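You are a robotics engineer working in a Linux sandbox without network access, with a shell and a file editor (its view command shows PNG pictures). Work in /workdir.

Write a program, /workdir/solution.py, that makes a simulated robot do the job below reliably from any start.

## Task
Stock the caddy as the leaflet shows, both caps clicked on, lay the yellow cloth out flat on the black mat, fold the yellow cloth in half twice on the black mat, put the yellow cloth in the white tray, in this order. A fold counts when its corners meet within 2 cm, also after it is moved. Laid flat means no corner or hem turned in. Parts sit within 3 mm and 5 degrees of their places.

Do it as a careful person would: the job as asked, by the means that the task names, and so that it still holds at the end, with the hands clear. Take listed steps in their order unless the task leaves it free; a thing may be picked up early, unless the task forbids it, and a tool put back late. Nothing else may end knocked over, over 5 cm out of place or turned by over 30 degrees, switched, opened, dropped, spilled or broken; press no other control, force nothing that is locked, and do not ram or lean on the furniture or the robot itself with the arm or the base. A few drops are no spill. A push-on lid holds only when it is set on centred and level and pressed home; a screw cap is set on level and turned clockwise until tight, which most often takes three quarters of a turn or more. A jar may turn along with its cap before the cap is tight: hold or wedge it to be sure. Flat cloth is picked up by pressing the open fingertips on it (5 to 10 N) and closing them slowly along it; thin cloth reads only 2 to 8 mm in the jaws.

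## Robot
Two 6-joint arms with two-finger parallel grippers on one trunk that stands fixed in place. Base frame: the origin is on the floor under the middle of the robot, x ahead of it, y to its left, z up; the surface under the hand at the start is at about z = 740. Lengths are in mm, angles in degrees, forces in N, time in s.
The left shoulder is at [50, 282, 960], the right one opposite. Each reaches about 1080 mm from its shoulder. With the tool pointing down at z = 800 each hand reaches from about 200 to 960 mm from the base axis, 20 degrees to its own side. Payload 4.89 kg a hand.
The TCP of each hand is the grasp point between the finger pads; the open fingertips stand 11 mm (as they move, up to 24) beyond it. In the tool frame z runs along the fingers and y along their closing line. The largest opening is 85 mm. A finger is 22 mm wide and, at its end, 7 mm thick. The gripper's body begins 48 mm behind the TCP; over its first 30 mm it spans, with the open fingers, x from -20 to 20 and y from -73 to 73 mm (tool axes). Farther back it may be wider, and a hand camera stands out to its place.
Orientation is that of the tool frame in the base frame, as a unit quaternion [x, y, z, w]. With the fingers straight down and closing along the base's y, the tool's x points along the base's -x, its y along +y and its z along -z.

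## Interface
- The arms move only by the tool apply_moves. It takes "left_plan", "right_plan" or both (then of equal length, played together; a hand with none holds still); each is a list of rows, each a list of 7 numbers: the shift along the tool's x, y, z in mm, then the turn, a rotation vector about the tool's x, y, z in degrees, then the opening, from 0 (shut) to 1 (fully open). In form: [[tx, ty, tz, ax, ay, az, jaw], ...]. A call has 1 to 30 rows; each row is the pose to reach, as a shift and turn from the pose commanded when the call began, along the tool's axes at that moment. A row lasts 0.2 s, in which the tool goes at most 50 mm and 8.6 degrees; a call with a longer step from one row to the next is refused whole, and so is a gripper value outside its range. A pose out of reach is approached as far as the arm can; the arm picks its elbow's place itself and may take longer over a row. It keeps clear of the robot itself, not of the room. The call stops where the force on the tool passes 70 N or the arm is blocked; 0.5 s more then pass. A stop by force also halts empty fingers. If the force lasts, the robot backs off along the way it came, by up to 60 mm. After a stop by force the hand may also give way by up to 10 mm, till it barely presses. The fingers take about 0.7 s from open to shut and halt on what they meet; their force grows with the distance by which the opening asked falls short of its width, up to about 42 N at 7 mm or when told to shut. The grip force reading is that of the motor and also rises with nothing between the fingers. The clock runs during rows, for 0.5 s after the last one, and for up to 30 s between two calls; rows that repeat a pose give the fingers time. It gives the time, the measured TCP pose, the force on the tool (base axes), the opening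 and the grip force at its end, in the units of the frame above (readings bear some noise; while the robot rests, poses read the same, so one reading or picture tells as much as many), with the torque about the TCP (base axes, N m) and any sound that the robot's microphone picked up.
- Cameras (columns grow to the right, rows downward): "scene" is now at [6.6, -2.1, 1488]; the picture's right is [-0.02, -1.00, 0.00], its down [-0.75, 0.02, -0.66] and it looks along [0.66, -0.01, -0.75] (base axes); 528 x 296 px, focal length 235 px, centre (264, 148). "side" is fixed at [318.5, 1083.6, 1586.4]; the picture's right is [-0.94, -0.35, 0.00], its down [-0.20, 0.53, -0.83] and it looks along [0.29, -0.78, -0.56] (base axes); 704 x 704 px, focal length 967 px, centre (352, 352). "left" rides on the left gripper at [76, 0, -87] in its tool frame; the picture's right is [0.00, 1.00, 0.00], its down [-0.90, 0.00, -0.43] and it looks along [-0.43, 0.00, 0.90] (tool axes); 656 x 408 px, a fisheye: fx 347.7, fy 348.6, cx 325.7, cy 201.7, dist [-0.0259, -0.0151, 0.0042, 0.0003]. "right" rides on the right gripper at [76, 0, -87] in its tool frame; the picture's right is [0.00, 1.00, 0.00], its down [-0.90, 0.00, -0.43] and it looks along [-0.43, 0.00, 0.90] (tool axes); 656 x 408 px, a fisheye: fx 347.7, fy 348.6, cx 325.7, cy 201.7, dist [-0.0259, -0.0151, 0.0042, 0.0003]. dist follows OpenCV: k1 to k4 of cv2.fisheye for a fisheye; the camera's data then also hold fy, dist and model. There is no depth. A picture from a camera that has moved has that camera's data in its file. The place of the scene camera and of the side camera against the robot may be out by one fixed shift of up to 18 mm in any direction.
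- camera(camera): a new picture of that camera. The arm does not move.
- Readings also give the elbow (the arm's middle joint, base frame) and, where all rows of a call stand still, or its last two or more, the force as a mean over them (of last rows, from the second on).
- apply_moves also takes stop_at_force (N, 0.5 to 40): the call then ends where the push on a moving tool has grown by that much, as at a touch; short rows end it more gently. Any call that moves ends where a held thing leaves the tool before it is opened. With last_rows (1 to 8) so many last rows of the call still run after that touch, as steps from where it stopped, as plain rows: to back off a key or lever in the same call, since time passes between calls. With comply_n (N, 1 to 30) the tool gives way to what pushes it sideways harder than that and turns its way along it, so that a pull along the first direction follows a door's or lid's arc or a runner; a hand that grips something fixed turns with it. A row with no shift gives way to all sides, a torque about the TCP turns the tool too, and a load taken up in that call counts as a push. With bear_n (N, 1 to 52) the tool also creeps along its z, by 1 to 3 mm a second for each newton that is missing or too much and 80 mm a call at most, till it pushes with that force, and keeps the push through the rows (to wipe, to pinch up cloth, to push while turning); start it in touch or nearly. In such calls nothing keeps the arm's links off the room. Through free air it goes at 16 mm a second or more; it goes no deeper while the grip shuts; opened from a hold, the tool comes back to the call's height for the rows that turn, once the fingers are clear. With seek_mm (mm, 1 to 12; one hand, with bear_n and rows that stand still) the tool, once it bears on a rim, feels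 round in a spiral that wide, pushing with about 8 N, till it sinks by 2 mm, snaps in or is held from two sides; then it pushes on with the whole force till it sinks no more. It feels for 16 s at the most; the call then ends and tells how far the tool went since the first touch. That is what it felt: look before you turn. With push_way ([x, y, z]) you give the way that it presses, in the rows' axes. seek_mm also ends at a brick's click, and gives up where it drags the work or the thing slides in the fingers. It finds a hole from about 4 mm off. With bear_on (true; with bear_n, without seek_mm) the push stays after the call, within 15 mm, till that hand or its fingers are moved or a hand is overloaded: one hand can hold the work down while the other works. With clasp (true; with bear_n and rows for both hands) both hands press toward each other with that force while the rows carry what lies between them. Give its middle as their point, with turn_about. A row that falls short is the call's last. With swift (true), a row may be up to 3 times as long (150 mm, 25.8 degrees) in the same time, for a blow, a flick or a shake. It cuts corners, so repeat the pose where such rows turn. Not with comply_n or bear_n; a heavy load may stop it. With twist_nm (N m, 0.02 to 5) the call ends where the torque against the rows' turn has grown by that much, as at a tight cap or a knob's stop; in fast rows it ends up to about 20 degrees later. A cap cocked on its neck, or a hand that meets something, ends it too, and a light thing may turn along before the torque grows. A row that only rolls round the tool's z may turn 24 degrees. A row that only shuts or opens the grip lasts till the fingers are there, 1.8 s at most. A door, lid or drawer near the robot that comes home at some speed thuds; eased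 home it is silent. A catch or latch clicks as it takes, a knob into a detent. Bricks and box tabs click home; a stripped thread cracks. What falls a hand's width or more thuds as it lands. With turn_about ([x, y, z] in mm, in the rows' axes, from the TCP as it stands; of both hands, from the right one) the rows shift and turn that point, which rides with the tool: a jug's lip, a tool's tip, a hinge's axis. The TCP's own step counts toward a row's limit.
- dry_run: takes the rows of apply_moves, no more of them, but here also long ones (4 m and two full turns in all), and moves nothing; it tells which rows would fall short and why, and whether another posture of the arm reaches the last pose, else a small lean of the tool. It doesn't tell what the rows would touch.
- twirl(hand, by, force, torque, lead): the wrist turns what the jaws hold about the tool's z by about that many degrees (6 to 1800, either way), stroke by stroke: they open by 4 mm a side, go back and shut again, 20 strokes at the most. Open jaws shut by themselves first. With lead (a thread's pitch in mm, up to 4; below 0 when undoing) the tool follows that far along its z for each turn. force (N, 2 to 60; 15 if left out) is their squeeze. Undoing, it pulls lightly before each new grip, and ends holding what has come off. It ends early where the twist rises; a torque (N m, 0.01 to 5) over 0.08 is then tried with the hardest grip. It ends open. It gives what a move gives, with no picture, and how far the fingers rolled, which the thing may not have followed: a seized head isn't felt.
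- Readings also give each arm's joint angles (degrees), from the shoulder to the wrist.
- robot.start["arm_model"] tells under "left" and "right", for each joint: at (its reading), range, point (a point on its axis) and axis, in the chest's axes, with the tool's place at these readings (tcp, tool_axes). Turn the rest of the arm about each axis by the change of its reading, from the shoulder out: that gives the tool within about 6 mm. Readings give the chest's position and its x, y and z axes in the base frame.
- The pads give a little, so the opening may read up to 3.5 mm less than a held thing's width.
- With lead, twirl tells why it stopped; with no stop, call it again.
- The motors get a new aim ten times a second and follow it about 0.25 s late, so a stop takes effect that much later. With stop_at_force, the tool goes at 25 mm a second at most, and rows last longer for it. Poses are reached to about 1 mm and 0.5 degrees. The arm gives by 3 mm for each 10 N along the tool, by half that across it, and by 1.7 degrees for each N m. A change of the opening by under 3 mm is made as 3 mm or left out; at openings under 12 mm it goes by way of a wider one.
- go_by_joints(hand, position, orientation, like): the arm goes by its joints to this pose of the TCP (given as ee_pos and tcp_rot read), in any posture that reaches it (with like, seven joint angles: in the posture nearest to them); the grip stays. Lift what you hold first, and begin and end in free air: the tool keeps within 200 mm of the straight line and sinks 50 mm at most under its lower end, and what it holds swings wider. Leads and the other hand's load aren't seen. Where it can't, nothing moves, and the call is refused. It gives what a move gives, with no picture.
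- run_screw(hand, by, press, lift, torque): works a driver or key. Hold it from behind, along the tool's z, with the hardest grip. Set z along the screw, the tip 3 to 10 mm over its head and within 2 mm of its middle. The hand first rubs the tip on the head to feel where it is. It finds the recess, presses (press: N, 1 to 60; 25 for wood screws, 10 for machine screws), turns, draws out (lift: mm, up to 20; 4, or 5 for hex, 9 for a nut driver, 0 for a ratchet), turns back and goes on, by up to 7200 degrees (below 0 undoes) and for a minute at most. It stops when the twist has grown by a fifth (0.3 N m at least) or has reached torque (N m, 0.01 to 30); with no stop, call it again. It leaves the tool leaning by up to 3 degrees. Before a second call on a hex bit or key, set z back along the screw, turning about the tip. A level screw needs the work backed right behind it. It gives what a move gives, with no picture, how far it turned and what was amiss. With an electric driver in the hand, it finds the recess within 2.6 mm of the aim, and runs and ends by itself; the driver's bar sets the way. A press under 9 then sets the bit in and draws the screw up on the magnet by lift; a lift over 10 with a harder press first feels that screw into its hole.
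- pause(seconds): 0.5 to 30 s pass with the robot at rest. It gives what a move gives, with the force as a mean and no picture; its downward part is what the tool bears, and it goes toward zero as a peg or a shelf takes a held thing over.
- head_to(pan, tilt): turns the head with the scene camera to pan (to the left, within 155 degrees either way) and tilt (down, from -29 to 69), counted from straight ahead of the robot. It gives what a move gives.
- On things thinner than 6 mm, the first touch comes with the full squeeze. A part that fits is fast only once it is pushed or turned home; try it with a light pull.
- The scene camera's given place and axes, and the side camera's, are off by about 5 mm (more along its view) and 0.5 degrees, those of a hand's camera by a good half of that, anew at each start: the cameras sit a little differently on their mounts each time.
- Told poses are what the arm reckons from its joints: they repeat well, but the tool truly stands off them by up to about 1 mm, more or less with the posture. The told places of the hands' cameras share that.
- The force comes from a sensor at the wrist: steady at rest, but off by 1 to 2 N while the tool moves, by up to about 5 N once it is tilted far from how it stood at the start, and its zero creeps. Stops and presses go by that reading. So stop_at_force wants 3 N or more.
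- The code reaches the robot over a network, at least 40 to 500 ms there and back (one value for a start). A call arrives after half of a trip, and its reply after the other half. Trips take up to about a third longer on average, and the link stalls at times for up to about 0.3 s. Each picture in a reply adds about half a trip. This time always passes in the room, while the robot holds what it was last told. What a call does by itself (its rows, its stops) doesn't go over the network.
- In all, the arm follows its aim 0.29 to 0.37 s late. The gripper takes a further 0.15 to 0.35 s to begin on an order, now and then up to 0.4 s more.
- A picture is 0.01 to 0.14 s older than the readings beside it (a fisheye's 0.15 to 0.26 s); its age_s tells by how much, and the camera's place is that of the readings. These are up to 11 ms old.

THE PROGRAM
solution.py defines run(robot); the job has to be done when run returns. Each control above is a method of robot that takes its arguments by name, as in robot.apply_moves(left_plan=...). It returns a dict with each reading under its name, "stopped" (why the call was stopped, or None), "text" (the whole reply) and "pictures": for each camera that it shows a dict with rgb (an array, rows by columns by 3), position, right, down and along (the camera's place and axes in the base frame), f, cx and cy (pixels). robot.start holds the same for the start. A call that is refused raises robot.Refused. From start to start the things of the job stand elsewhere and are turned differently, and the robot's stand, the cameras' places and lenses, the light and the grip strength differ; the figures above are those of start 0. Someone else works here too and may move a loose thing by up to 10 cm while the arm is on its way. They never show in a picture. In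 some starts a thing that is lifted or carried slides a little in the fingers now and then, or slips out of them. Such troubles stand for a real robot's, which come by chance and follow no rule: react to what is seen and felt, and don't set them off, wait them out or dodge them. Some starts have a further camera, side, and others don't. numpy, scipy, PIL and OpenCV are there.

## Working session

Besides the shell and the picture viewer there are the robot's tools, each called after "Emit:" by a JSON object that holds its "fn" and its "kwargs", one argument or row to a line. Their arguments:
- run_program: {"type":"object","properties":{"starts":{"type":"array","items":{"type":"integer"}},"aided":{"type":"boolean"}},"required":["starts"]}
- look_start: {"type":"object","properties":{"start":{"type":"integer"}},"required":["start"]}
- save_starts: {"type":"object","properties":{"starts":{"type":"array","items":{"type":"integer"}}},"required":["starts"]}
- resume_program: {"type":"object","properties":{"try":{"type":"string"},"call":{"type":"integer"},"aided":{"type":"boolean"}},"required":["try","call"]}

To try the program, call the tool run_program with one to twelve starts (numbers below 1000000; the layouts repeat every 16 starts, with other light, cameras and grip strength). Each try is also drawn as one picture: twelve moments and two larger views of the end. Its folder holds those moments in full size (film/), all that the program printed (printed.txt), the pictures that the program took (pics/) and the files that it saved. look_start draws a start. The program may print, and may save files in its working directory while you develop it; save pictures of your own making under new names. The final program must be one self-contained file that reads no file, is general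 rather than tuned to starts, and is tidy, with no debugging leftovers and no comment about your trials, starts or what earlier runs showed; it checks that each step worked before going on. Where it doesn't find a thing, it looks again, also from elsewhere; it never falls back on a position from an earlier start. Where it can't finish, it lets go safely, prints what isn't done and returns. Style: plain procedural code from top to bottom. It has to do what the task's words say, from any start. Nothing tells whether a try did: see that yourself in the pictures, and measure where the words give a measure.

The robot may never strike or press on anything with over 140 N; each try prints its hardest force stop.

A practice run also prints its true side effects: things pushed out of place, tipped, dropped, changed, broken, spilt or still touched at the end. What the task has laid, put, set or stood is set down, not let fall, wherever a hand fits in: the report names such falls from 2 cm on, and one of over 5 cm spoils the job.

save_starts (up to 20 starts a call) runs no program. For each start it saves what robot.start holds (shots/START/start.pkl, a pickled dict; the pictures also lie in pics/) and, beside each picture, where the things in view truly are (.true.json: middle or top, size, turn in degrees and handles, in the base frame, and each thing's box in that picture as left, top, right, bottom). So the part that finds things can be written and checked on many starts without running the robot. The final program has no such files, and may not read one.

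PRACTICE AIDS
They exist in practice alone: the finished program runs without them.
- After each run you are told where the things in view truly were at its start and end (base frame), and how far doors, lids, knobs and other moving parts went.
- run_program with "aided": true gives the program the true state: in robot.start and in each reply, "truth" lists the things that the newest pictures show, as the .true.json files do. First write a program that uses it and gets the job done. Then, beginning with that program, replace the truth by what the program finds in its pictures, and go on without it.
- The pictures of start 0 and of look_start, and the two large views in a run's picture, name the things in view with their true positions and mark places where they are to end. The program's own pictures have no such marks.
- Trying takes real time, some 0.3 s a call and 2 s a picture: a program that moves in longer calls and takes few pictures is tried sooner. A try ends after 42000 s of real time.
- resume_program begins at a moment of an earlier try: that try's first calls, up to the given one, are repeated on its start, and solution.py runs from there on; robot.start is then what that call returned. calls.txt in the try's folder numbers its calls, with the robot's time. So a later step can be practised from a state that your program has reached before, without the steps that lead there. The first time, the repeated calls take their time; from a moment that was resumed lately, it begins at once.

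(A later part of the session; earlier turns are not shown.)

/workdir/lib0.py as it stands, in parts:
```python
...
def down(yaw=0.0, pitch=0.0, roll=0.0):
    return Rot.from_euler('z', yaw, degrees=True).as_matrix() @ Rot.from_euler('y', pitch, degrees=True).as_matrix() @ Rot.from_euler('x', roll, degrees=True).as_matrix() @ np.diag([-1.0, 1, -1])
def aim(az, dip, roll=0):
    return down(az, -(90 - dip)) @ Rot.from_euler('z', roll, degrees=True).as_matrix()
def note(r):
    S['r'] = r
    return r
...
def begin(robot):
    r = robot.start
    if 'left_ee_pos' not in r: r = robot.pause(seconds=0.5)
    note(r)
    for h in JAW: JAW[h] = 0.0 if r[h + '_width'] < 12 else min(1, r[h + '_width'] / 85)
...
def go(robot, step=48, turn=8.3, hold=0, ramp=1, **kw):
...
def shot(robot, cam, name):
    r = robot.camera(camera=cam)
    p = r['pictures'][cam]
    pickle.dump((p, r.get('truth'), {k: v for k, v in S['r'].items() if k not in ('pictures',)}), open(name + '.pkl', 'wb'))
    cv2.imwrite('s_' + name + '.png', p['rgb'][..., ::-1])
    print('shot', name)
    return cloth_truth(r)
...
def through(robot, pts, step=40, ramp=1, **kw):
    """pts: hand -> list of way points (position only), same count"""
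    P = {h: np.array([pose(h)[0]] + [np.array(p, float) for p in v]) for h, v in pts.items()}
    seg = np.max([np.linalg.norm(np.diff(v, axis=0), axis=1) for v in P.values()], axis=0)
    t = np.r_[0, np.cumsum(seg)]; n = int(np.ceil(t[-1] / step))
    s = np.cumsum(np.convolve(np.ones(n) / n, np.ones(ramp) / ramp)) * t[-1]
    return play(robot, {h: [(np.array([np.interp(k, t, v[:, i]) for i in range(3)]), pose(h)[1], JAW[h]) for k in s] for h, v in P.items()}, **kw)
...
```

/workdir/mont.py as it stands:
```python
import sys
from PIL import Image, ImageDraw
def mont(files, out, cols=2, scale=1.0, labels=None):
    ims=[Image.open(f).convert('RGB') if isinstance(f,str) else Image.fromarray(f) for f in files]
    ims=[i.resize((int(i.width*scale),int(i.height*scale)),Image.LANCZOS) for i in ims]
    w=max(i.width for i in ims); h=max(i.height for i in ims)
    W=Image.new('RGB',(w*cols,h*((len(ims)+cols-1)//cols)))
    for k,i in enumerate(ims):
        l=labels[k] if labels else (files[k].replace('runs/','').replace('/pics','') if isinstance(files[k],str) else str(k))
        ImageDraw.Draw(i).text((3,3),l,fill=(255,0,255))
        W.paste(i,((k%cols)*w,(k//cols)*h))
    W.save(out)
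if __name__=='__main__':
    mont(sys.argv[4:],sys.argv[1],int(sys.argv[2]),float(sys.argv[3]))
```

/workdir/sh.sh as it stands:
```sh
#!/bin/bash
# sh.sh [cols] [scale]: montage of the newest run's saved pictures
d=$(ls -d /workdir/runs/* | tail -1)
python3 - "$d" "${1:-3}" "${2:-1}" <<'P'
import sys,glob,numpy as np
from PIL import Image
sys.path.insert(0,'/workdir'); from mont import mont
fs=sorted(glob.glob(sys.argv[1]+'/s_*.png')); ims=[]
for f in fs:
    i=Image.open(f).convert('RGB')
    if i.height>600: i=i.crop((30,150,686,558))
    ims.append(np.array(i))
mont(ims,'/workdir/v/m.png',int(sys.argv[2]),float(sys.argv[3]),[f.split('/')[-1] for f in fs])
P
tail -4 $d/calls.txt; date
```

View /workdir/v/m.png

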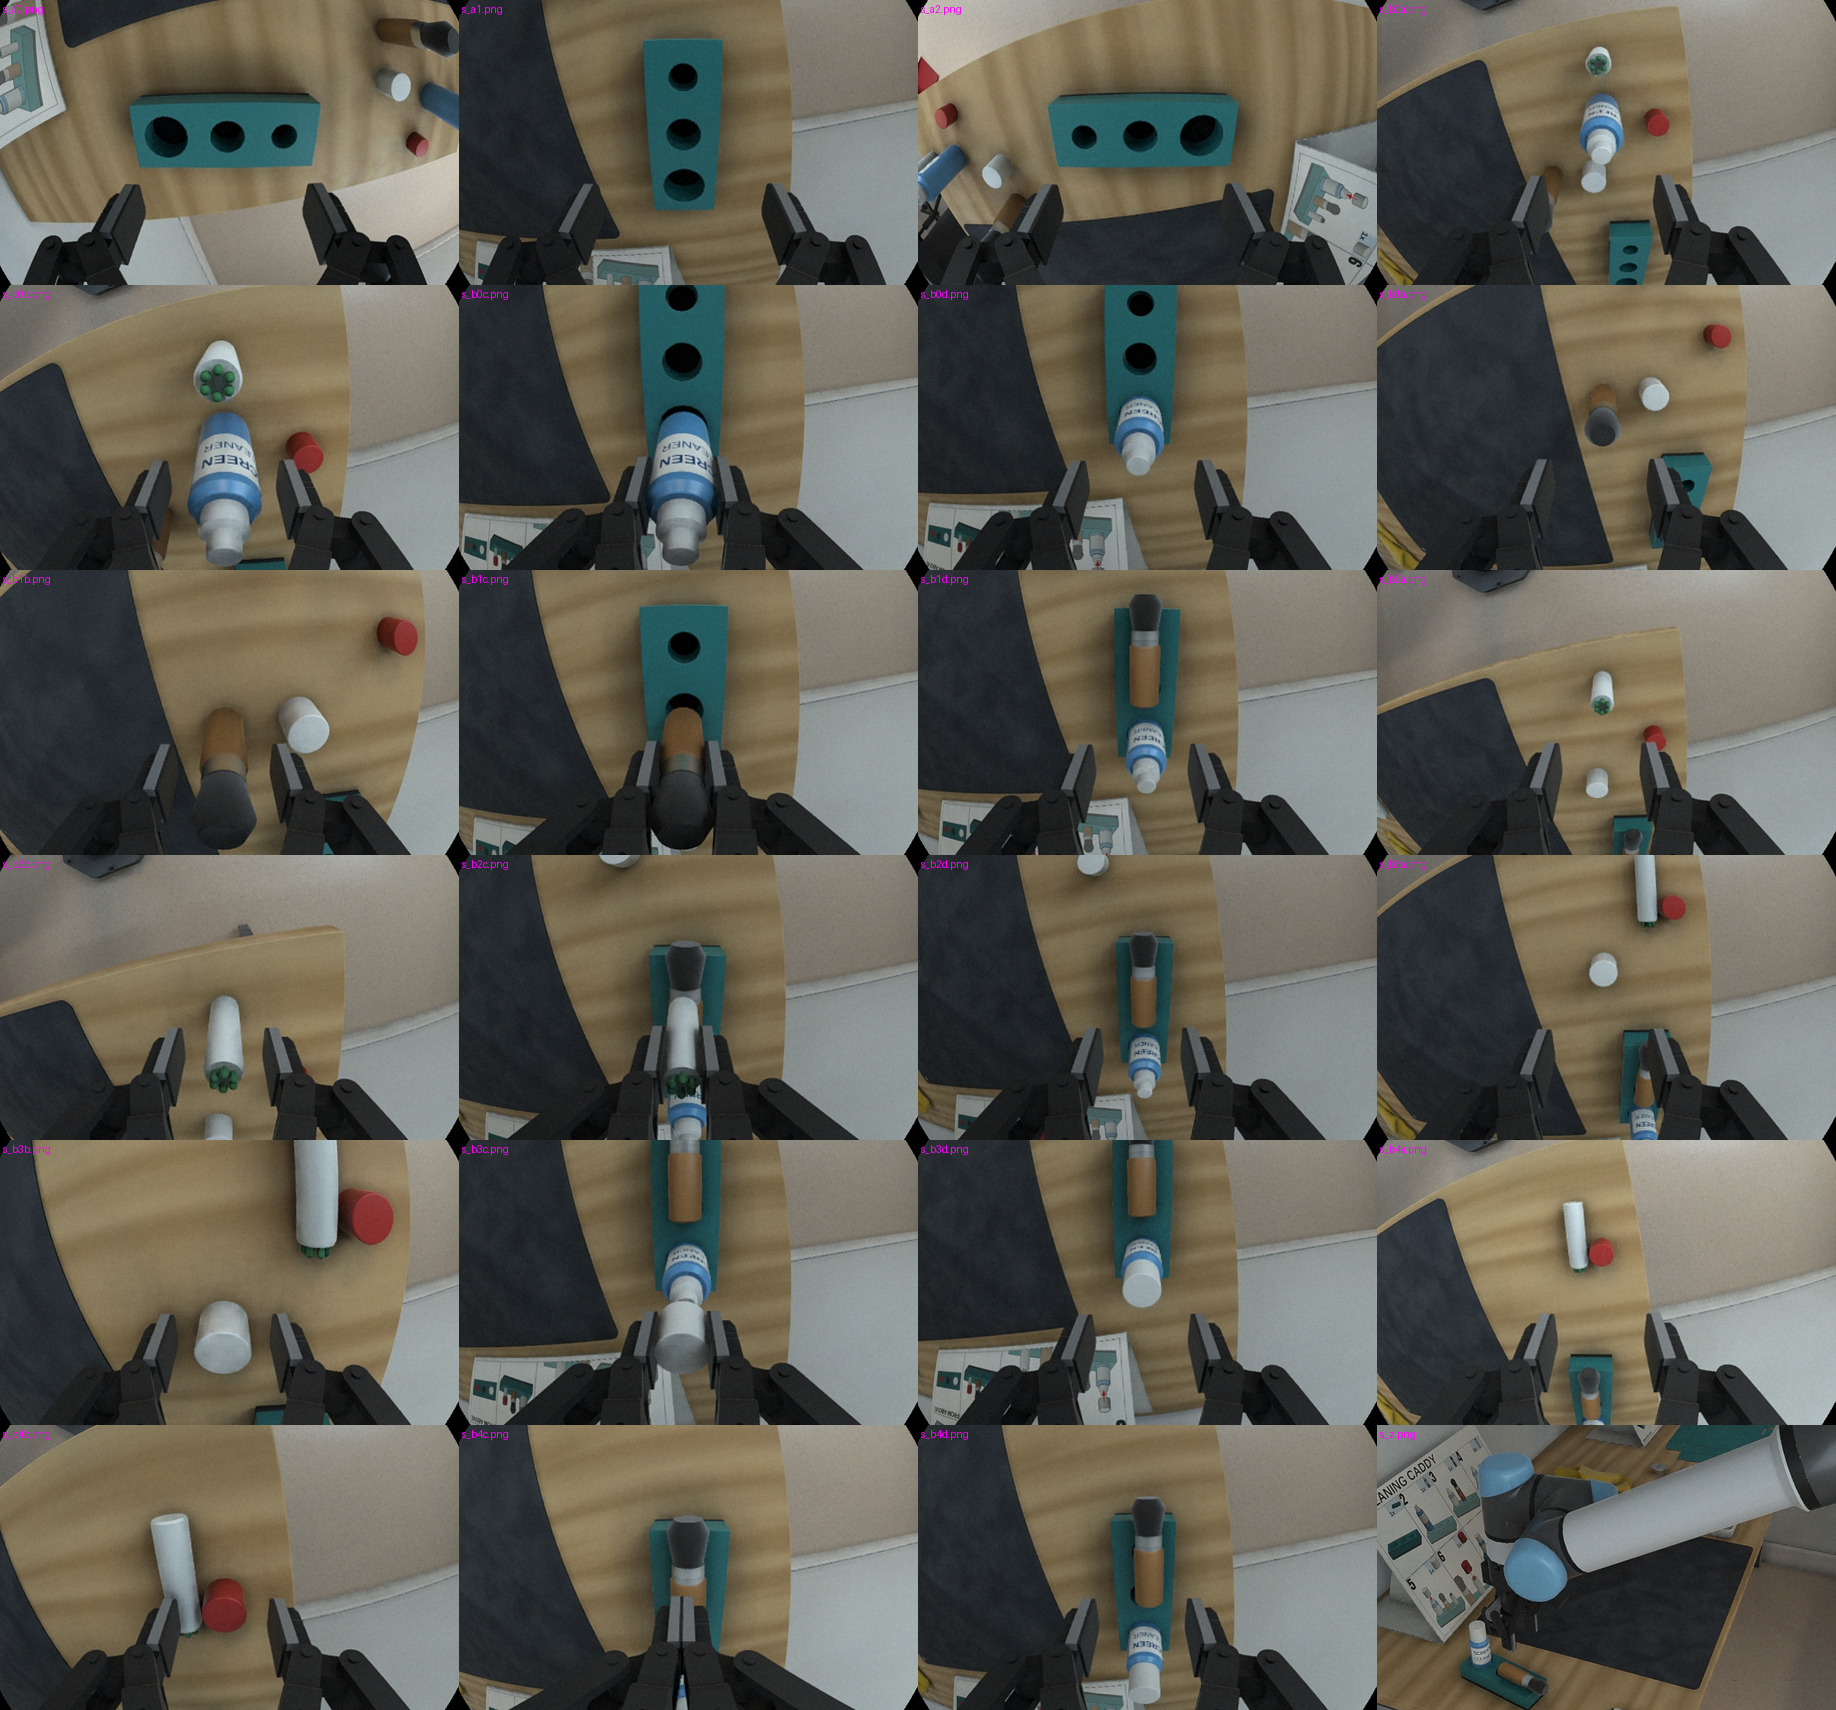

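```bash
cd /workdir && python3 - <<'E'
from PIL import Image
import numpy as np
from mont import mont
d='runs/015_start0/s_%s.png'
def c(n,box,s=3): 
    i=Image.open(d%n).convert('RGB').crop(box); return np.array(i.resize((i.width*s,i.height*s),Image.BICUBIC))
ims=[c('b0b',(240,60,400,408)),c('b0c',(240,60,400,408)),c('b1d',(240,0,400,348)),c('b1c',(240,60,400,408)),c('b2b',(240,60,400,408)),c('b3c',(240,60,400,408)),c('b3b',(240,60,400,408)),c('b4b',(200,60,360,408))]
mont(ims,'v/m.png',4,1)
E
```

```text
(no output)
```

View /workdir/v/m.png

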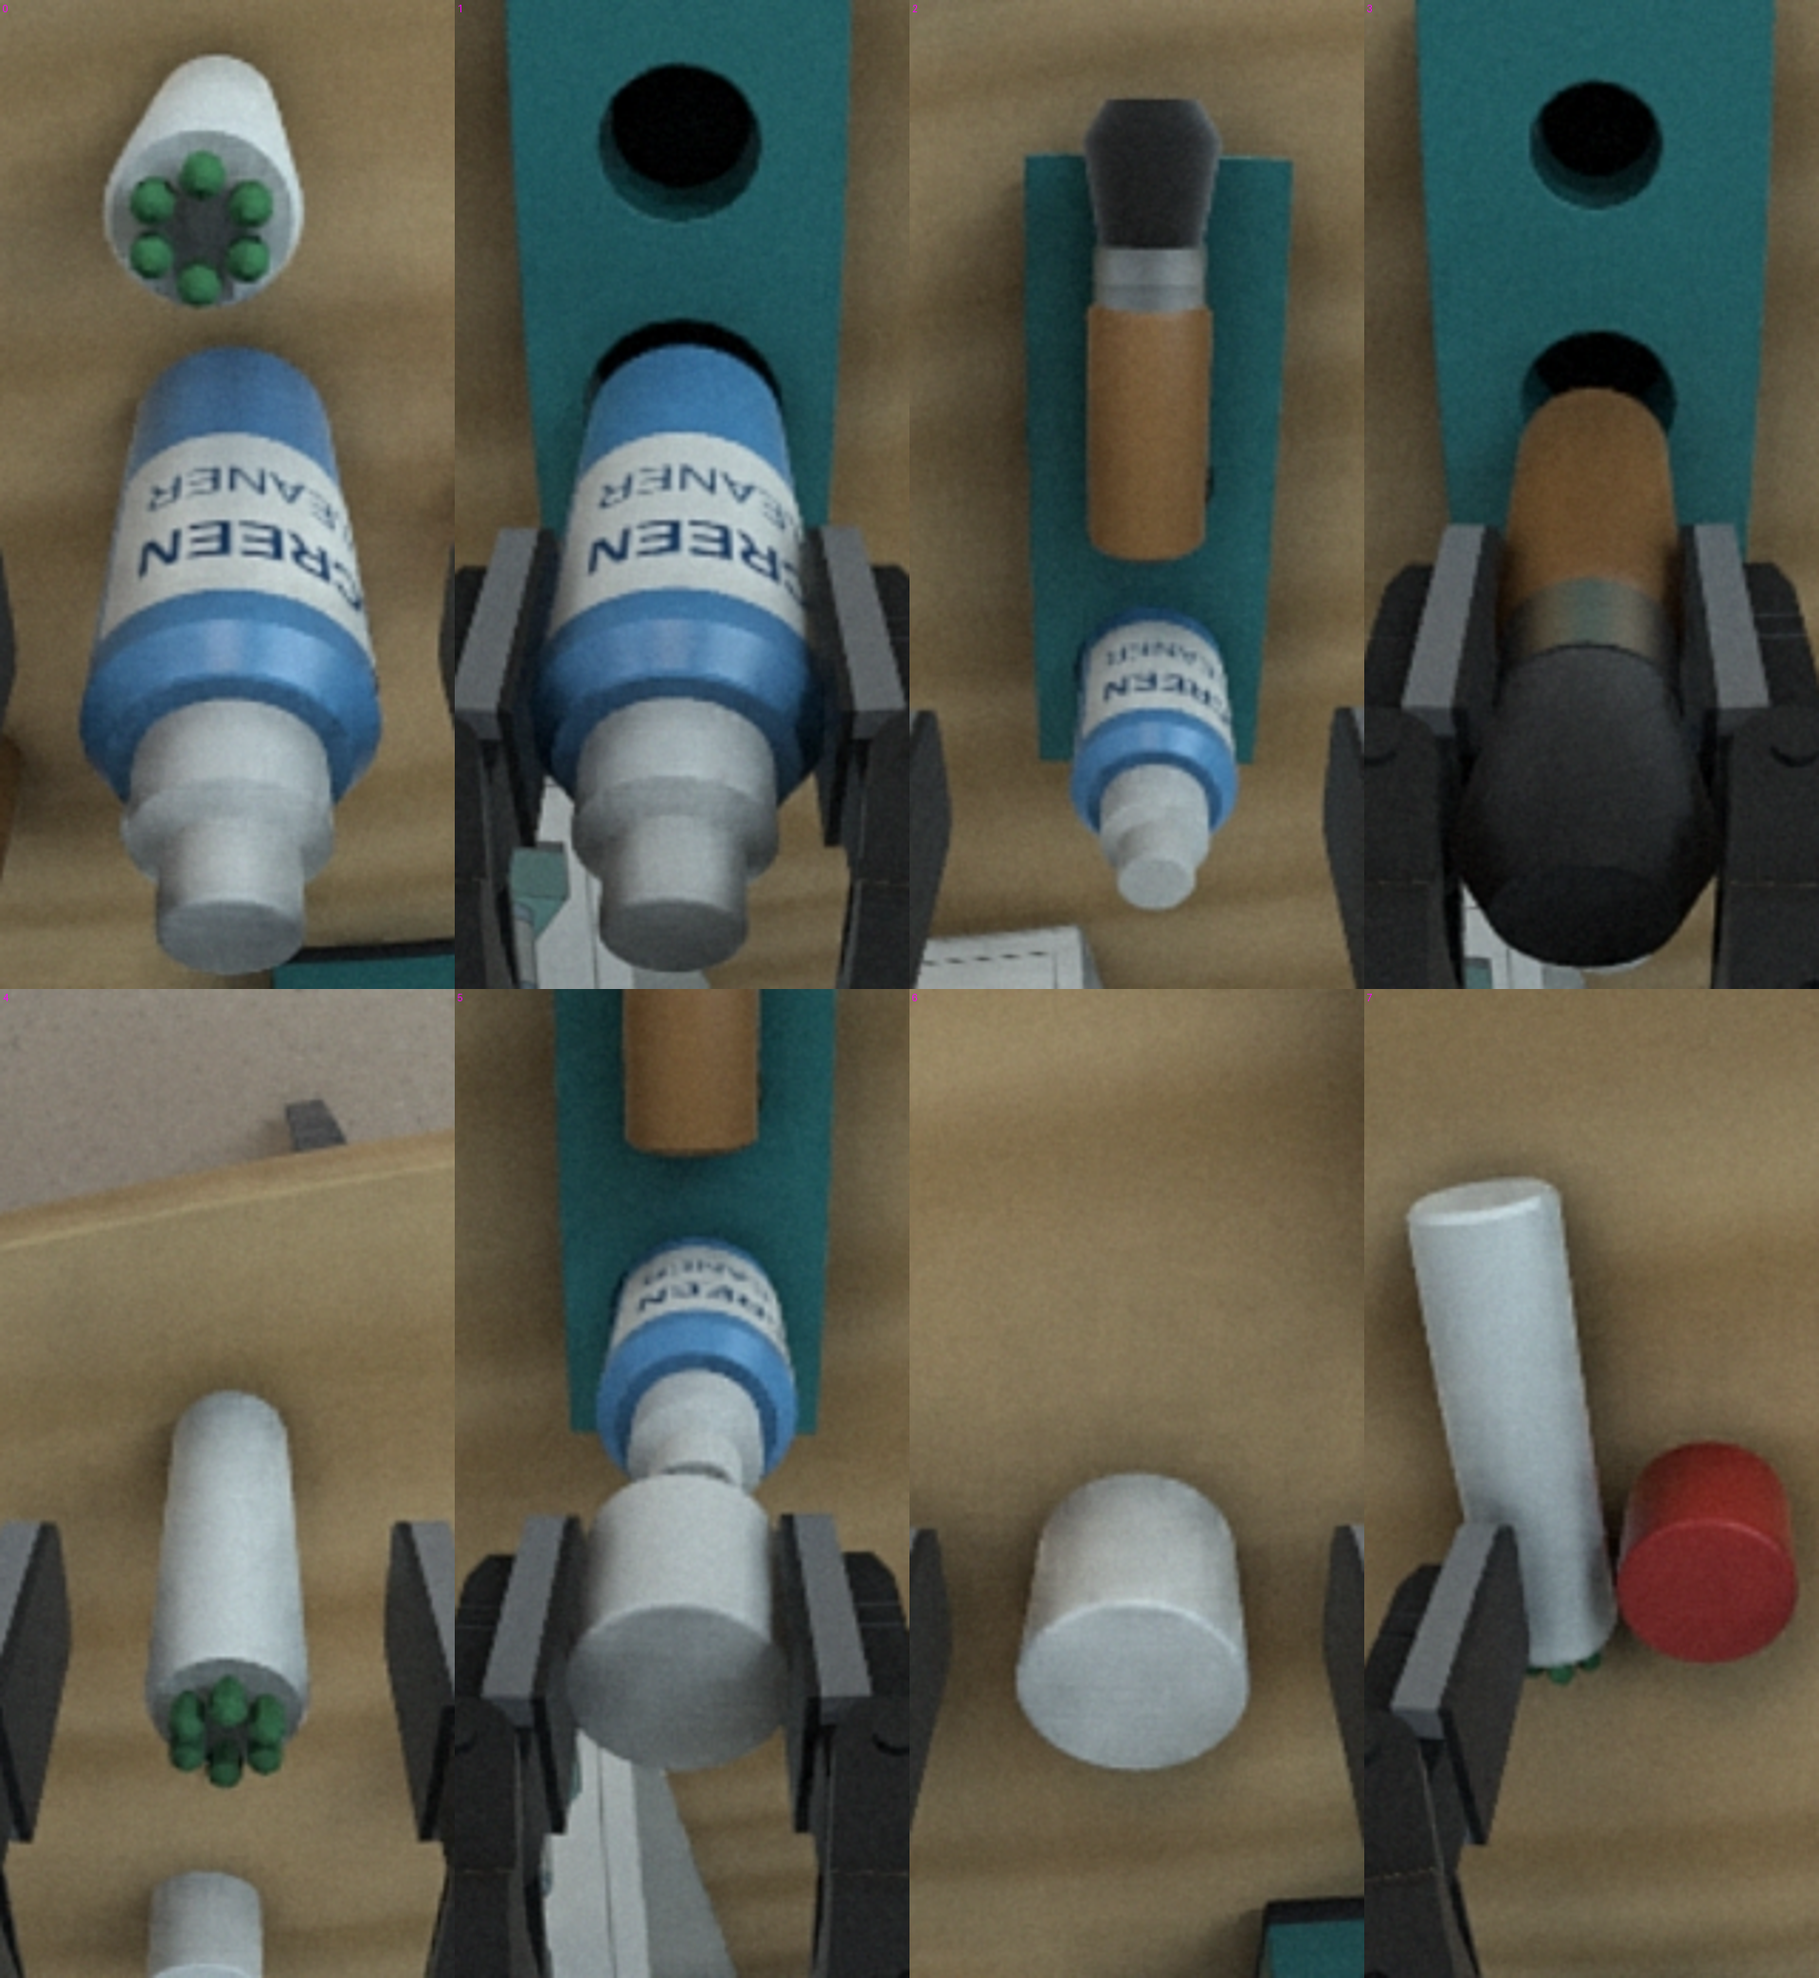

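```bash
mkdir -p /workdir/src && cd /workdir && cat > t2.py <<'E'
import pickle,numpy as np,cv2
from scipy.optimize import least_squares
from scipy.spatial.transform import Rotation as Rot
from mont import mont
np.set_printoptions(precision=2,suppress=True,linewidth=200)
def load(n,d='runs/015_start0/'):
    p,t,r=pickle.load(open(d+n+'.pkl','rb')); p=dict(p); p['r']=r; p['t']=t
    p['img']=cv2.GaussianBlur(p['rgb'].astype(np.float32),(0,0),.7); return p
def project(pic,P,m):
    d=(P-pic['position'])@np.array([pic['right'],pic['down'],pic['along']]).T
    d=d@Rot.from_rotvec(m[3:6],degrees=True).as_matrix().T+m[:3]
    r=np.maximum(np.hypot(d[...,0],d[...,1]),1e-9); t=np.arctan2(r,d[...,2]); k=pic['dist']
    s=t*(1+k[0]*t**2+k[1]*t**4+k[2]*t**6+k[3]*t**8)/r*(1+m[6]/100)
    return np.stack([pic['cx']+pic['f']*s*d[...,0],pic['cy']+pic['fy']*s*d[...,1]],-1)
def edges(pic,P,T,m,reach):
    u=project(pic,P,m); t=project(pic,P+.1*T,m)-u; t/=np.linalg.norm(t,axis=1)[:,None]; n=t[:,::-1]*[1,-1]
    s=np.arange(-reach-1,reach+1.01,.25); q=(u[:,None]+s[None,:,None]*n[:,None]).astype(np.float32)
    c=cv2.remap(pic['img'],q[...,0],q[...,1],cv2.INTER_CUBIC)
    g=np.linalg.norm(c[:,8:]-c[:,:-8],axis=2); k=g.argmax(1); off=s[4:-4][k]
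    ok=(g.max(1)>8)&(k>0)&(k<g.shape[1]-1)&(u[:,1]>reach+2)
    return u+off[:,None]*n,n,ok
def circle(c,r,n=48):
    a=np.arange(n)*2*np.pi/n; e=np.stack([np.cos(a),np.sin(a),0*a],1); return np.array(c)+r*e,e[:,[1,0,2]]*[-1,1,0]
def line(a,b,n=20):
    return np.linspace(a,b,n+2)[1:-1],np.tile(np.subtract(b,a)/np.linalg.norm(np.subtract(b,a)),(n,1))
def model(x):
    L,W=x[12:14]
    cs=[circle([x[6+i],0,0],x[9+i]) for i in range(3)]+[line([-L,W,0],[L,W,0],40),line([-L,-W,0],[L,-W,0],40),line([L,W,0],[L,-W,0]),line([-L,W,0],[-L,-W,0])]
    R=Rot.from_euler('xyz',x[3:6],degrees=True).as_matrix()
    return np.vstack([c[0] for c in cs])@R.T+x[:3],np.vstack([c[1] for c in cs])@R.T
if __name__=='__main__':
    V=[load(n) for n in ('a0','a1','a2')]
    print({k:v for k,v in V[0].items() if k not in('rgb','img','r','t')})
    x0=np.r_[786,333,772,0,0,168,-47,2,47,17.7,13,10,75,28,np.zeros(7)]; x=x0.copy()
    sig=np.r_[50,50,.5,.2,.2,10,5,5,5,5,5,5,.02,1,3,3,4,.3,.3,.3,.5]
    for reach in (12,8,5,3,2,2,2):
        E=[edges(v,*model(x),x[14:],reach) for v in V]
        def res(x):
            return np.concatenate([(((project(v,model(x)[0],x[14:])-e[0])*e[1]).sum(1))[e[2]]/.3 for v,e in zip(V,E)]+[(x-x0)/sig])
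        x=least_squares(res,x,loss='cauchy',f_scale=reach).x
        print(reach,np.median(abs(res(x)))*.3,x)
    ims=[]
    for v in V:
        im=cv2.resize(v['rgb'],None,fx=3,fy=3,interpolation=cv2.INTER_CUBIC)
        for u in project(v,model(x)[0],x[14:]): cv2.circle(im,tuple(np.round(u*3+1).astype(int)),1,(255,0,0),-1)
        ims.append(im[100:950,500:1450])
    mont(ims[:2],'v/m.png',2,1); np.save('m0.npy',x[14:])
E
python3 t2.py
```

```text
{'position': array([768.5, 259.5, 946.8]), 'right': array([-0.98,  0.21, -0.  ]), 'down': array([0.19, 0.88, 0.43]), 'along': array([ 0.09,  0.42, -0.9 ]), 'f': 347.7, 'cx': 325.7, 'cy': 201.7, 'fy': 348.6, 'dist': array([-0.03, -0.02,  0.  ,  0.  ]), 'model': 'fisheye', 'age_s': 0.232}
12 0.41020003507964614 [785.85 333.07 771.95   0.73  -0.18 168.59 -47.07   2.02  47.05  17.65  13.11  10.08  75.    28.09  -0.79   1.32  -5.14  -0.5   -0.17   0.1   -1.97]
8 0.19504626882729123 [785.71 333.01 772.     0.27   0.05 168.46 -47.07   1.97  47.04  17.85  13.36  10.39  75.    27.91  -0.74   2.67  -2.6   -0.14  -0.17   0.    -0.72]
5 0.23814036965147264 [785.73 333.   772.02   0.22   0.03 168.45 -47.07   2.    47.06  17.86  13.37  10.39  75.    27.89  -0.72   2.61  -2.64  -0.16  -0.17  -0.02  -0.76]
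3 0.2412197953732196 [785.74 333.   772.04   0.18   0.02 168.44 -47.06   2.    47.07  17.86  13.37  10.4   75.    27.88  -0.75   2.62  -2.55  -0.15  -0.17  -0.03  -0.71]
2 0.23849175770236652 [785.74 332.99 772.02   0.15   0.02 168.45 -47.07   2.01  47.11  17.87  13.38  10.4   75.    27.89  -0.73   2.63  -2.25  -0.15  -0.17  -0.02  -0.6 ]
2 0.24468110865128784 [785.75 332.99 772.01   0.16   0.01 168.45 -47.07   2.01  47.1   17.86  13.38  10.4   75.    27.89  -0.72   2.64  -2.22  -0.15  -0.18  -0.02  -0.58]
2 0.23921602559563399 [785.74 332.99 772.02   0.16   0.02 168.44 -47.07   2.03  47.12  17.87  13.39  10.4   75.    27.9   -0.77   2.7   -1.92  -0.13  -0.16  -0.02  -0.44]
```

View /workdir/v/m.png

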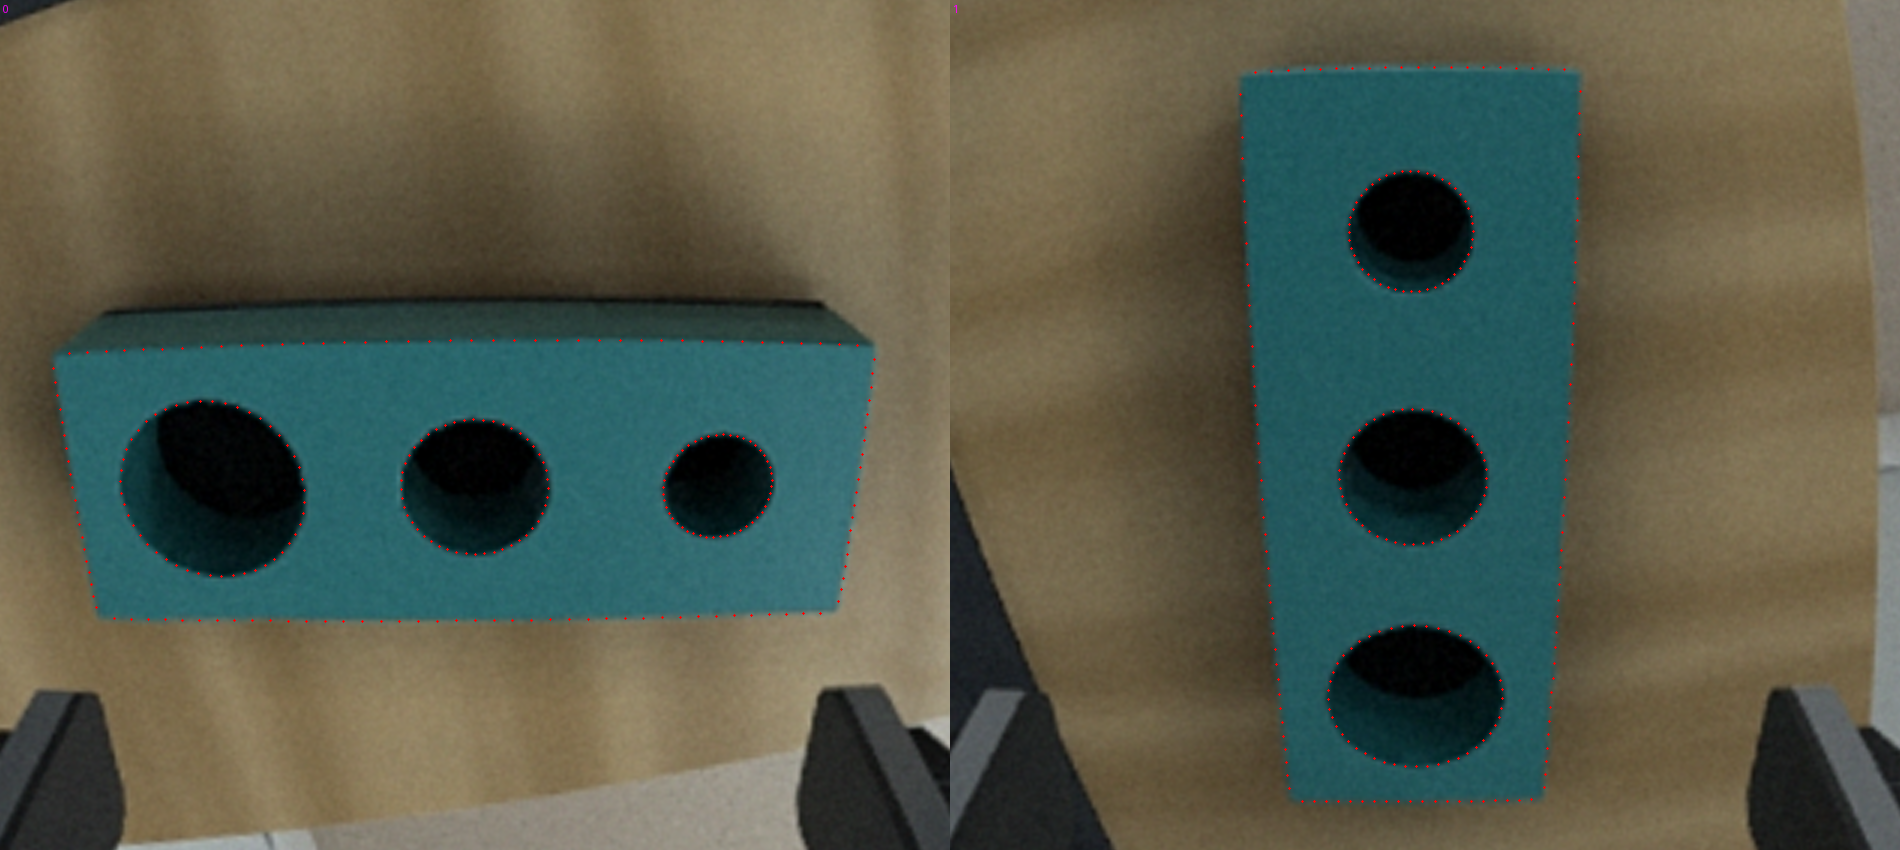

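```bash
cd /workdir && cat lib0.py > solution.py && cat >> solution.py <<'E'
def run(robot):
    begin(robot)
    go(robot, left=([560, 150, 930], down(90), 1), right=([500, -450, 1000], down(0), 1))
    for n, (p, az) in enumerate([((548, 290, 885), 90), ((490, 300, 885), 90), ((640, 215, 885), 90)]):
        go(robot, left=(p, aim(az, 30), 1), hold=4); shot(robot, 'left', 'a%d' % n)
    go(robot, left=([600, 300, 960], aim(90, 30), 1))
    for n, y in enumerate((90, 0, -90)):
        go(robot, left=([560, 350, 890], down(y), 1), hold=4); shot(robot, 'left', 'b%d' % n)
    for n, y in enumerate((-100, -10, 80)):
        go(robot, left=([786, 333, 860], down(y), 1), hold=4); shot(robot, 'left', 'c%d' % n)
    go(robot, left=([786, 333, 800], down(80), 1), hold=4); shot(robot, 'left', 'c3')
    go(robot, left=([700, 333, 950], down(80), 1), hold=4); shot(robot, 'left', 'c4')
    for k in range(3):
        go(robot, left=([700 - 100 * k, 333 - 30 * k, 900], down(40 - 40 * k), 1))
        for i in range(4):
            r = note(robot.pause(seconds=.5)); print(r['time_s'], r['left_ee_pos'], r['left_tcp_rot'])
E
```

```text
(no output)
```

Emit:
{"fn": "run_program", "kwargs": {
  "starts": [0],
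  "aided": true
}}

```text
start 0: the program ran to its end; ended at 63 s after 39 calls; force stops 0; side effects: none; picture: runs/016_start0/film.png
truly, at the start (base frame, mm): cleaning caddy middle [786.0, 333.0, 756.0], turned 168.0 degrees; screen spray middle [548.0, 345.0, 792.0], turned -125.0 degrees; dusting brush middle [615.0, 269.0, 787.0], turned -102.0 degrees; swab tube middle [493.0, 355.0, 773.0], turned 165.0 degrees; spray cap middle [620.0, 320.0, 754.0], turned 44.0 degrees; swab tube top middle [571.0, 399.0, 750.0], turned -161.0 degrees; yellow cloth middle [924.0, -416.0, 759.0], its own corners [[915.0, -433.0, 741.0], [1016.0, -378.0, 741.0], [949.0, -463.0, 773.0], [812.0, -466.0, 741.0]], 23% lying open; black mat top [683.0, -21.0, 742.0], turned -91.0 degrees; white tray top [604.0, -384.0, 744.0], turned -91.0 degrees; white tray middle [604.0, -384.0, 752.0], turned -91.0 degrees; bit packet middle [669.0, -566.0, 748.0], turned -5.0 degrees; pick tin middle [764.0, -568.0, 748.0], turned -91.0 degrees; battery packet middle [549.0, -563.0, 748.0], turned 2.0 degrees; teal kit box inner wall middle [641.0, -689.0, 741.0], turned to -0.0 degrees (shut 90.0, open 0.0); teal kit box wall top middle [640.0, -718.0, 741.0], turned to -0.0 degrees (shut 90.0, open 0.0); teal kit box front wall middle [640.0, -747.0, 741.0], turned to -0.0 degrees (shut 90.0, open 0.0)
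truly, at the end (base frame, mm): cleaning caddy middle [738.0, 369.0, 756.0], turned 167.0 degrees; screen spray middle [548.0, 345.0, 792.0], turned -125.0 degrees; dusting brush middle [615.0, 269.0, 787.0], turned -102.0 degrees; swab tube middle [493.0, 355.0, 773.0], turned 165.0 degrees; spray cap middle [620.0, 320.0, 754.0], turned 44.0 degrees; swab tube top middle [571.0, 399.0, 750.0], turned -161.0 degrees; yellow cloth middle [924.0, -416.0, 759.0], its own corners [[915.0, -433.0, 741.0], [1016.0, -378.0, 741.0], [949.0, -463.0, 773.0], [812.0, -466.0, 741.0]], 23% lying open; black mat top [683.0, -21.0, 742.0], turned -91.0 degrees; white tray top [604.0, -384.0, 744.0], turned -91.0 degrees; battery packet middle [549.0, -563.0, 748.0], turned 2.0 degrees; white tray middle [604.0, -384.0, 752.0], turned -91.0 degrees; bit packet middle [669.0, -566.0, 748.0], turned -5.0 degrees; teal kit box inner wall middle [641.0, -689.0, 741.0], turned to -0.0 degrees (shut 90.0, open 0.0); pick tin middle [764.0, -568.0, 748.0], turned -91.0 degrees; teal kit box right front ear middle [512.0, -745.0, 741.0], turned to -0.0 degrees (shut 90.0, open 0.0); teal kit box wall top middle [640.0, -718.0, 741.0], turned to -0.0 degrees (shut 90.0, open 0.0)
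truly, parts that move: teal kit box inner wall turns from 90 (shut) to 0 (open) degrees: -0 at the start, -0 to -0 on the way, -0 at the end; teal kit box wall top turns from 90 (shut) to 0 (open) degrees: -0 at the start, -0 to -0 on the way, -0 at the end; teal kit box front wall turns from 90 (shut) to 0 (open) degrees: -0 at the start, -0 to -0 on the way, -0 at the end; teal kit box right front ear turns from 90 (shut) to 0 (open) degrees: -0 at the start, -0 to -0 on the way, -0 at the end
, [-1.0, 0.3, 1.2], 85.2, 0.0)
go 12 rows 2.0s t 16.5 None ('left', [560.3, 349.9, 889.7], [-0.4, -0.1, 0.2], 85.2, 0.1)
shot b0
   cloth [[915, -433, 741], [1016, -378, 741], [949, -463, 773], [812, -466, 741]] 0.23 798.0 {}
go 15 rows 2.4s t 20.7 None ('left', [559.6, 349.9, 890.3], [-0.1, -0.3, 0.5], 85.2, 0.1)
shot b1
   cloth [[915, -433, 741], [1016, -378, 741], [949, -463, 773], [812, -466, 741]] 0.23 798.0 {}
go 15 rows 2.4s t 24.9 None ('left', [560.6, 350.5, 889.9], [-0.2, -0.2, 0.4], 85.2, 0.1)
shot b2
   cloth [[915, -433, 741], [1016, -378, 741], [949, -463, 773], [812, -466, 741]] 0.23 798.0 {}
go 9 rows 1.5s t 27.9 None ('left', [785.3, 332.7, 858.9], [-0.5, 0.3, 0.2], 85.2, 0.2)
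shot c0
   cloth [[915, -433, 741], [1016, -378, 741], [949, -463, 773], [812, -466, 741]] 0.23 798.0 {}
go 15 rows 2.2s t 32.2 None ('left', [786.0, 333.1, 859.9], [-0.3, 0.4, 0.1], 85.2, 0.1)
shot c1
   cloth [[915, -433, 741], [1016, -378, 741], [949, -463, 773], [812, -466, 741]] 0.23 798.0 {}
go 15 rows 2.2s t 36.4 None ('left', [786.4, 332.7, 860.3], [-0.1, 0.6, 0.6], 85.2, 0.1)
shot c2
   cloth [[915, -433, 741], [1016, -378, 741], [949, -463, 773], [812, -466, 741]] 0.23 798.0 {}
go 6 rows 1.5s t 38.8 None ('left', [786.4, 332.7, 800.1], [-0.6, -0.2, 0.0], 85.2, 0.1)
shot c3
   cloth [[915, -433, 741], [1016, -378, 741], [949, -463, 773], [812, -466, 741]] 0.23 798.0 {}
go 8 rows 1.6s t 41.6 None ('left', [699.7, 333.0, 950.2], [0.0, 0.0, -0.1], 85.2, 0.1)
shot c4
   cloth [[915, -433, 741], [1016, -378, 741], [949, -463, 773], [812, -466, 741]] 0.23 798.0 {}
go 5 rows 1.2s t 43.8 None ('left', [699.6, 332.6, 900.4], [-0.2, -0.2, 1.0], 85.2, 0.0)
45.1 [699.8, 332.7, 900.4] [-0.339, 0.941, -0.001, 0.0]
46.3 [699.8, 332.7, 900.4] [-0.339, 0.941, -0.001, 0.0]
47.6 [699.8, 332.7, 900.4] [-0.339, 0.941, -0.001, 0.0]
48.8 [699.7, 332.7, 900.3] [-0.339, 0.941, -0.001, 0.0]
go 5 rows 1.2s t 50.6 None ('left', [600.1, 303.1, 899.7], [-0.2, 0.4, 0.5], 85.2, 0.0)
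51.9 [600.3, 303.1, 899.7] [0.0, 1.0, -0.001, 0.0]
53.1 [600.4, 303.2, 899.7] [0.0, 1.0, -0.001, 0.0]
54.4 [600.3, 303.2, 899.7] [0.0, 1.0, -0.001, 0.0]
55.6 [600.4, 303.1, 899.7] [0.0, 1.0, -0.001, 0.0]
go 5 rows 1.2s t 57.5 None ('left', [499.9, 272.3, 899.5], [0.2, 0.3, 0.3], 85.2, 0.1)
58.7 [500.1, 272.4, 899.6] [0.341, 0.94, -0.001, 0.001]
60.0 [500.1, 272.4, 899.7] [0.341, 0.94, -0.001, 0.001]
61.2 [500.1, 272.4, 899.7] [0.341, 0.94, -0.001, 0.001]
62.5 [500.1, 272.4, 899.7] [0.341, 0.94, -0.001, 0.001]
```

```bash
cd /workdir && cut -c1-150 runs/016_start0/printed.txt | grep -v cloth; ./sh.sh 3 1
```

```text
go 11 rows 1.9s t 3.0 None ('left', [560.5, 149.4, 930.1], [0.0, 0.0, 0.4], 85.2, 0.1) ('right', [500.0, -450.4, 999.6], [0.3, -0.1, 0.2], 85.2, 0.1)
go 12 rows 1.9s t 6.2 None ('left', [548.0, 290.0, 884.0], [-1.1, 0.4, 2.2], 85.2, 0.0)
shot a0
go 6 rows 1.0s t 8.6 None ('left', [489.7, 300.1, 885.0], [-1.0, 0.7, 1.6], 85.2, 0.1)
shot a1
go 8 rows 1.3s t 11.4 None ('left', [640.0, 215.3, 884.9], [-1.1, 0.7, 1.5], 85.2, 0.0)
shot a2
go 3 rows 1.0s t 13.2 None ('left', [600.3, 299.8, 960.8], [-1.0, 0.3, 1.2], 85.2, 0.0)
go 12 rows 2.0s t 16.5 None ('left', [560.3, 349.9, 889.7], [-0.4, -0.1, 0.2], 85.2, 0.1)
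shot b0
go 15 rows 2.4s t 20.7 None ('left', [559.6, 349.9, 890.3], [-0.1, -0.3, 0.5], 85.2, 0.1)
shot b1
go 15 rows 2.4s t 24.9 None ('left', [560.6, 350.5, 889.9], [-0.2, -0.2, 0.4], 85.2, 0.1)
shot b2
go 9 rows 1.5s t 27.9 None ('left', [785.3, 332.7, 858.9], [-0.5, 0.3, 0.2], 85.2, 0.2)
shot c0
go 15 rows 2.2s t 32.2 None ('left', [786.0, 333.1, 859.9], [-0.3, 0.4, 0.1], 85.2, 0.1)
shot c1
go 15 rows 2.2s t 36.4 None ('left', [786.4, 332.7, 860.3], [-0.1, 0.6, 0.6], 85.2, 0.1)
shot c2
go 6 rows 1.5s t 38.8 None ('left', [786.4, 332.7, 800.1], [-0.6, -0.2, 0.0], 85.2, 0.1)
shot c3
go 8 rows 1.6s t 41.6 None ('left', [699.7, 333.0, 950.2], [0.0, 0.0, -0.1], 85.2, 0.1)
shot c4
go 5 rows 1.2s t 43.8 None ('left', [699.6, 332.6, 900.4], [-0.2, -0.2, 1.0], 85.2, 0.0)
45.1 [699.8, 332.7, 900.4] [-0.339, 0.941, -0.001, 0.0]
46.3 [699.8, 332.7, 900.4] [-0.339, 0.941, -0.001, 0.0]
47.6 [699.8, 332.7, 900.4] [-0.339, 0.941, -0.001, 0.0]
48.8 [699.7, 332.7, 900.3] [-0.339, 0.941, -0.001, 0.0]
go 5 rows 1.2s t 50.6 None ('left', [600.1, 303.1, 899.7], [-0.2, 0.4, 0.5], 85.2, 0.0)
51.9 [600.3, 303.1, 899.7] [0.0, 1.0, -0.001, 0.0]
53.1 [600.4, 303.2, 899.7] [0.0, 1.0, -0.001, 0.0]
54.4 [600.3, 303.2, 899.7] [0.0, 1.0, -0.001, 0.0]
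55.6 [600.4, 303.1, 899.7] [0.0, 1.0, -0.001, 0.0]
go 5 rows 1.2s t 57.5 None ('left', [499.9, 272.3, 899.5], [0.2, 0.3, 0.3], 85.2, 0.1)
58.7 [500.1, 272.4, 899.6] [0.341, 0.94, -0.001, 0.001]
60.0 [500.1, 272.4, 899.7] [0.341, 0.94, -0.001, 0.001]
61.2 [500.1, 272.4, 899.7] [0.341, 0.94, -0.001, 0.001]
62.5 [500.1, 272.4, 899.7] [0.341, 0.94, -0.001, 0.001]
36 58.7 s pause
37 60.0 s pause
38 61.2 s pause
39 62.5 s pause
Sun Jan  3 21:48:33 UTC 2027
```

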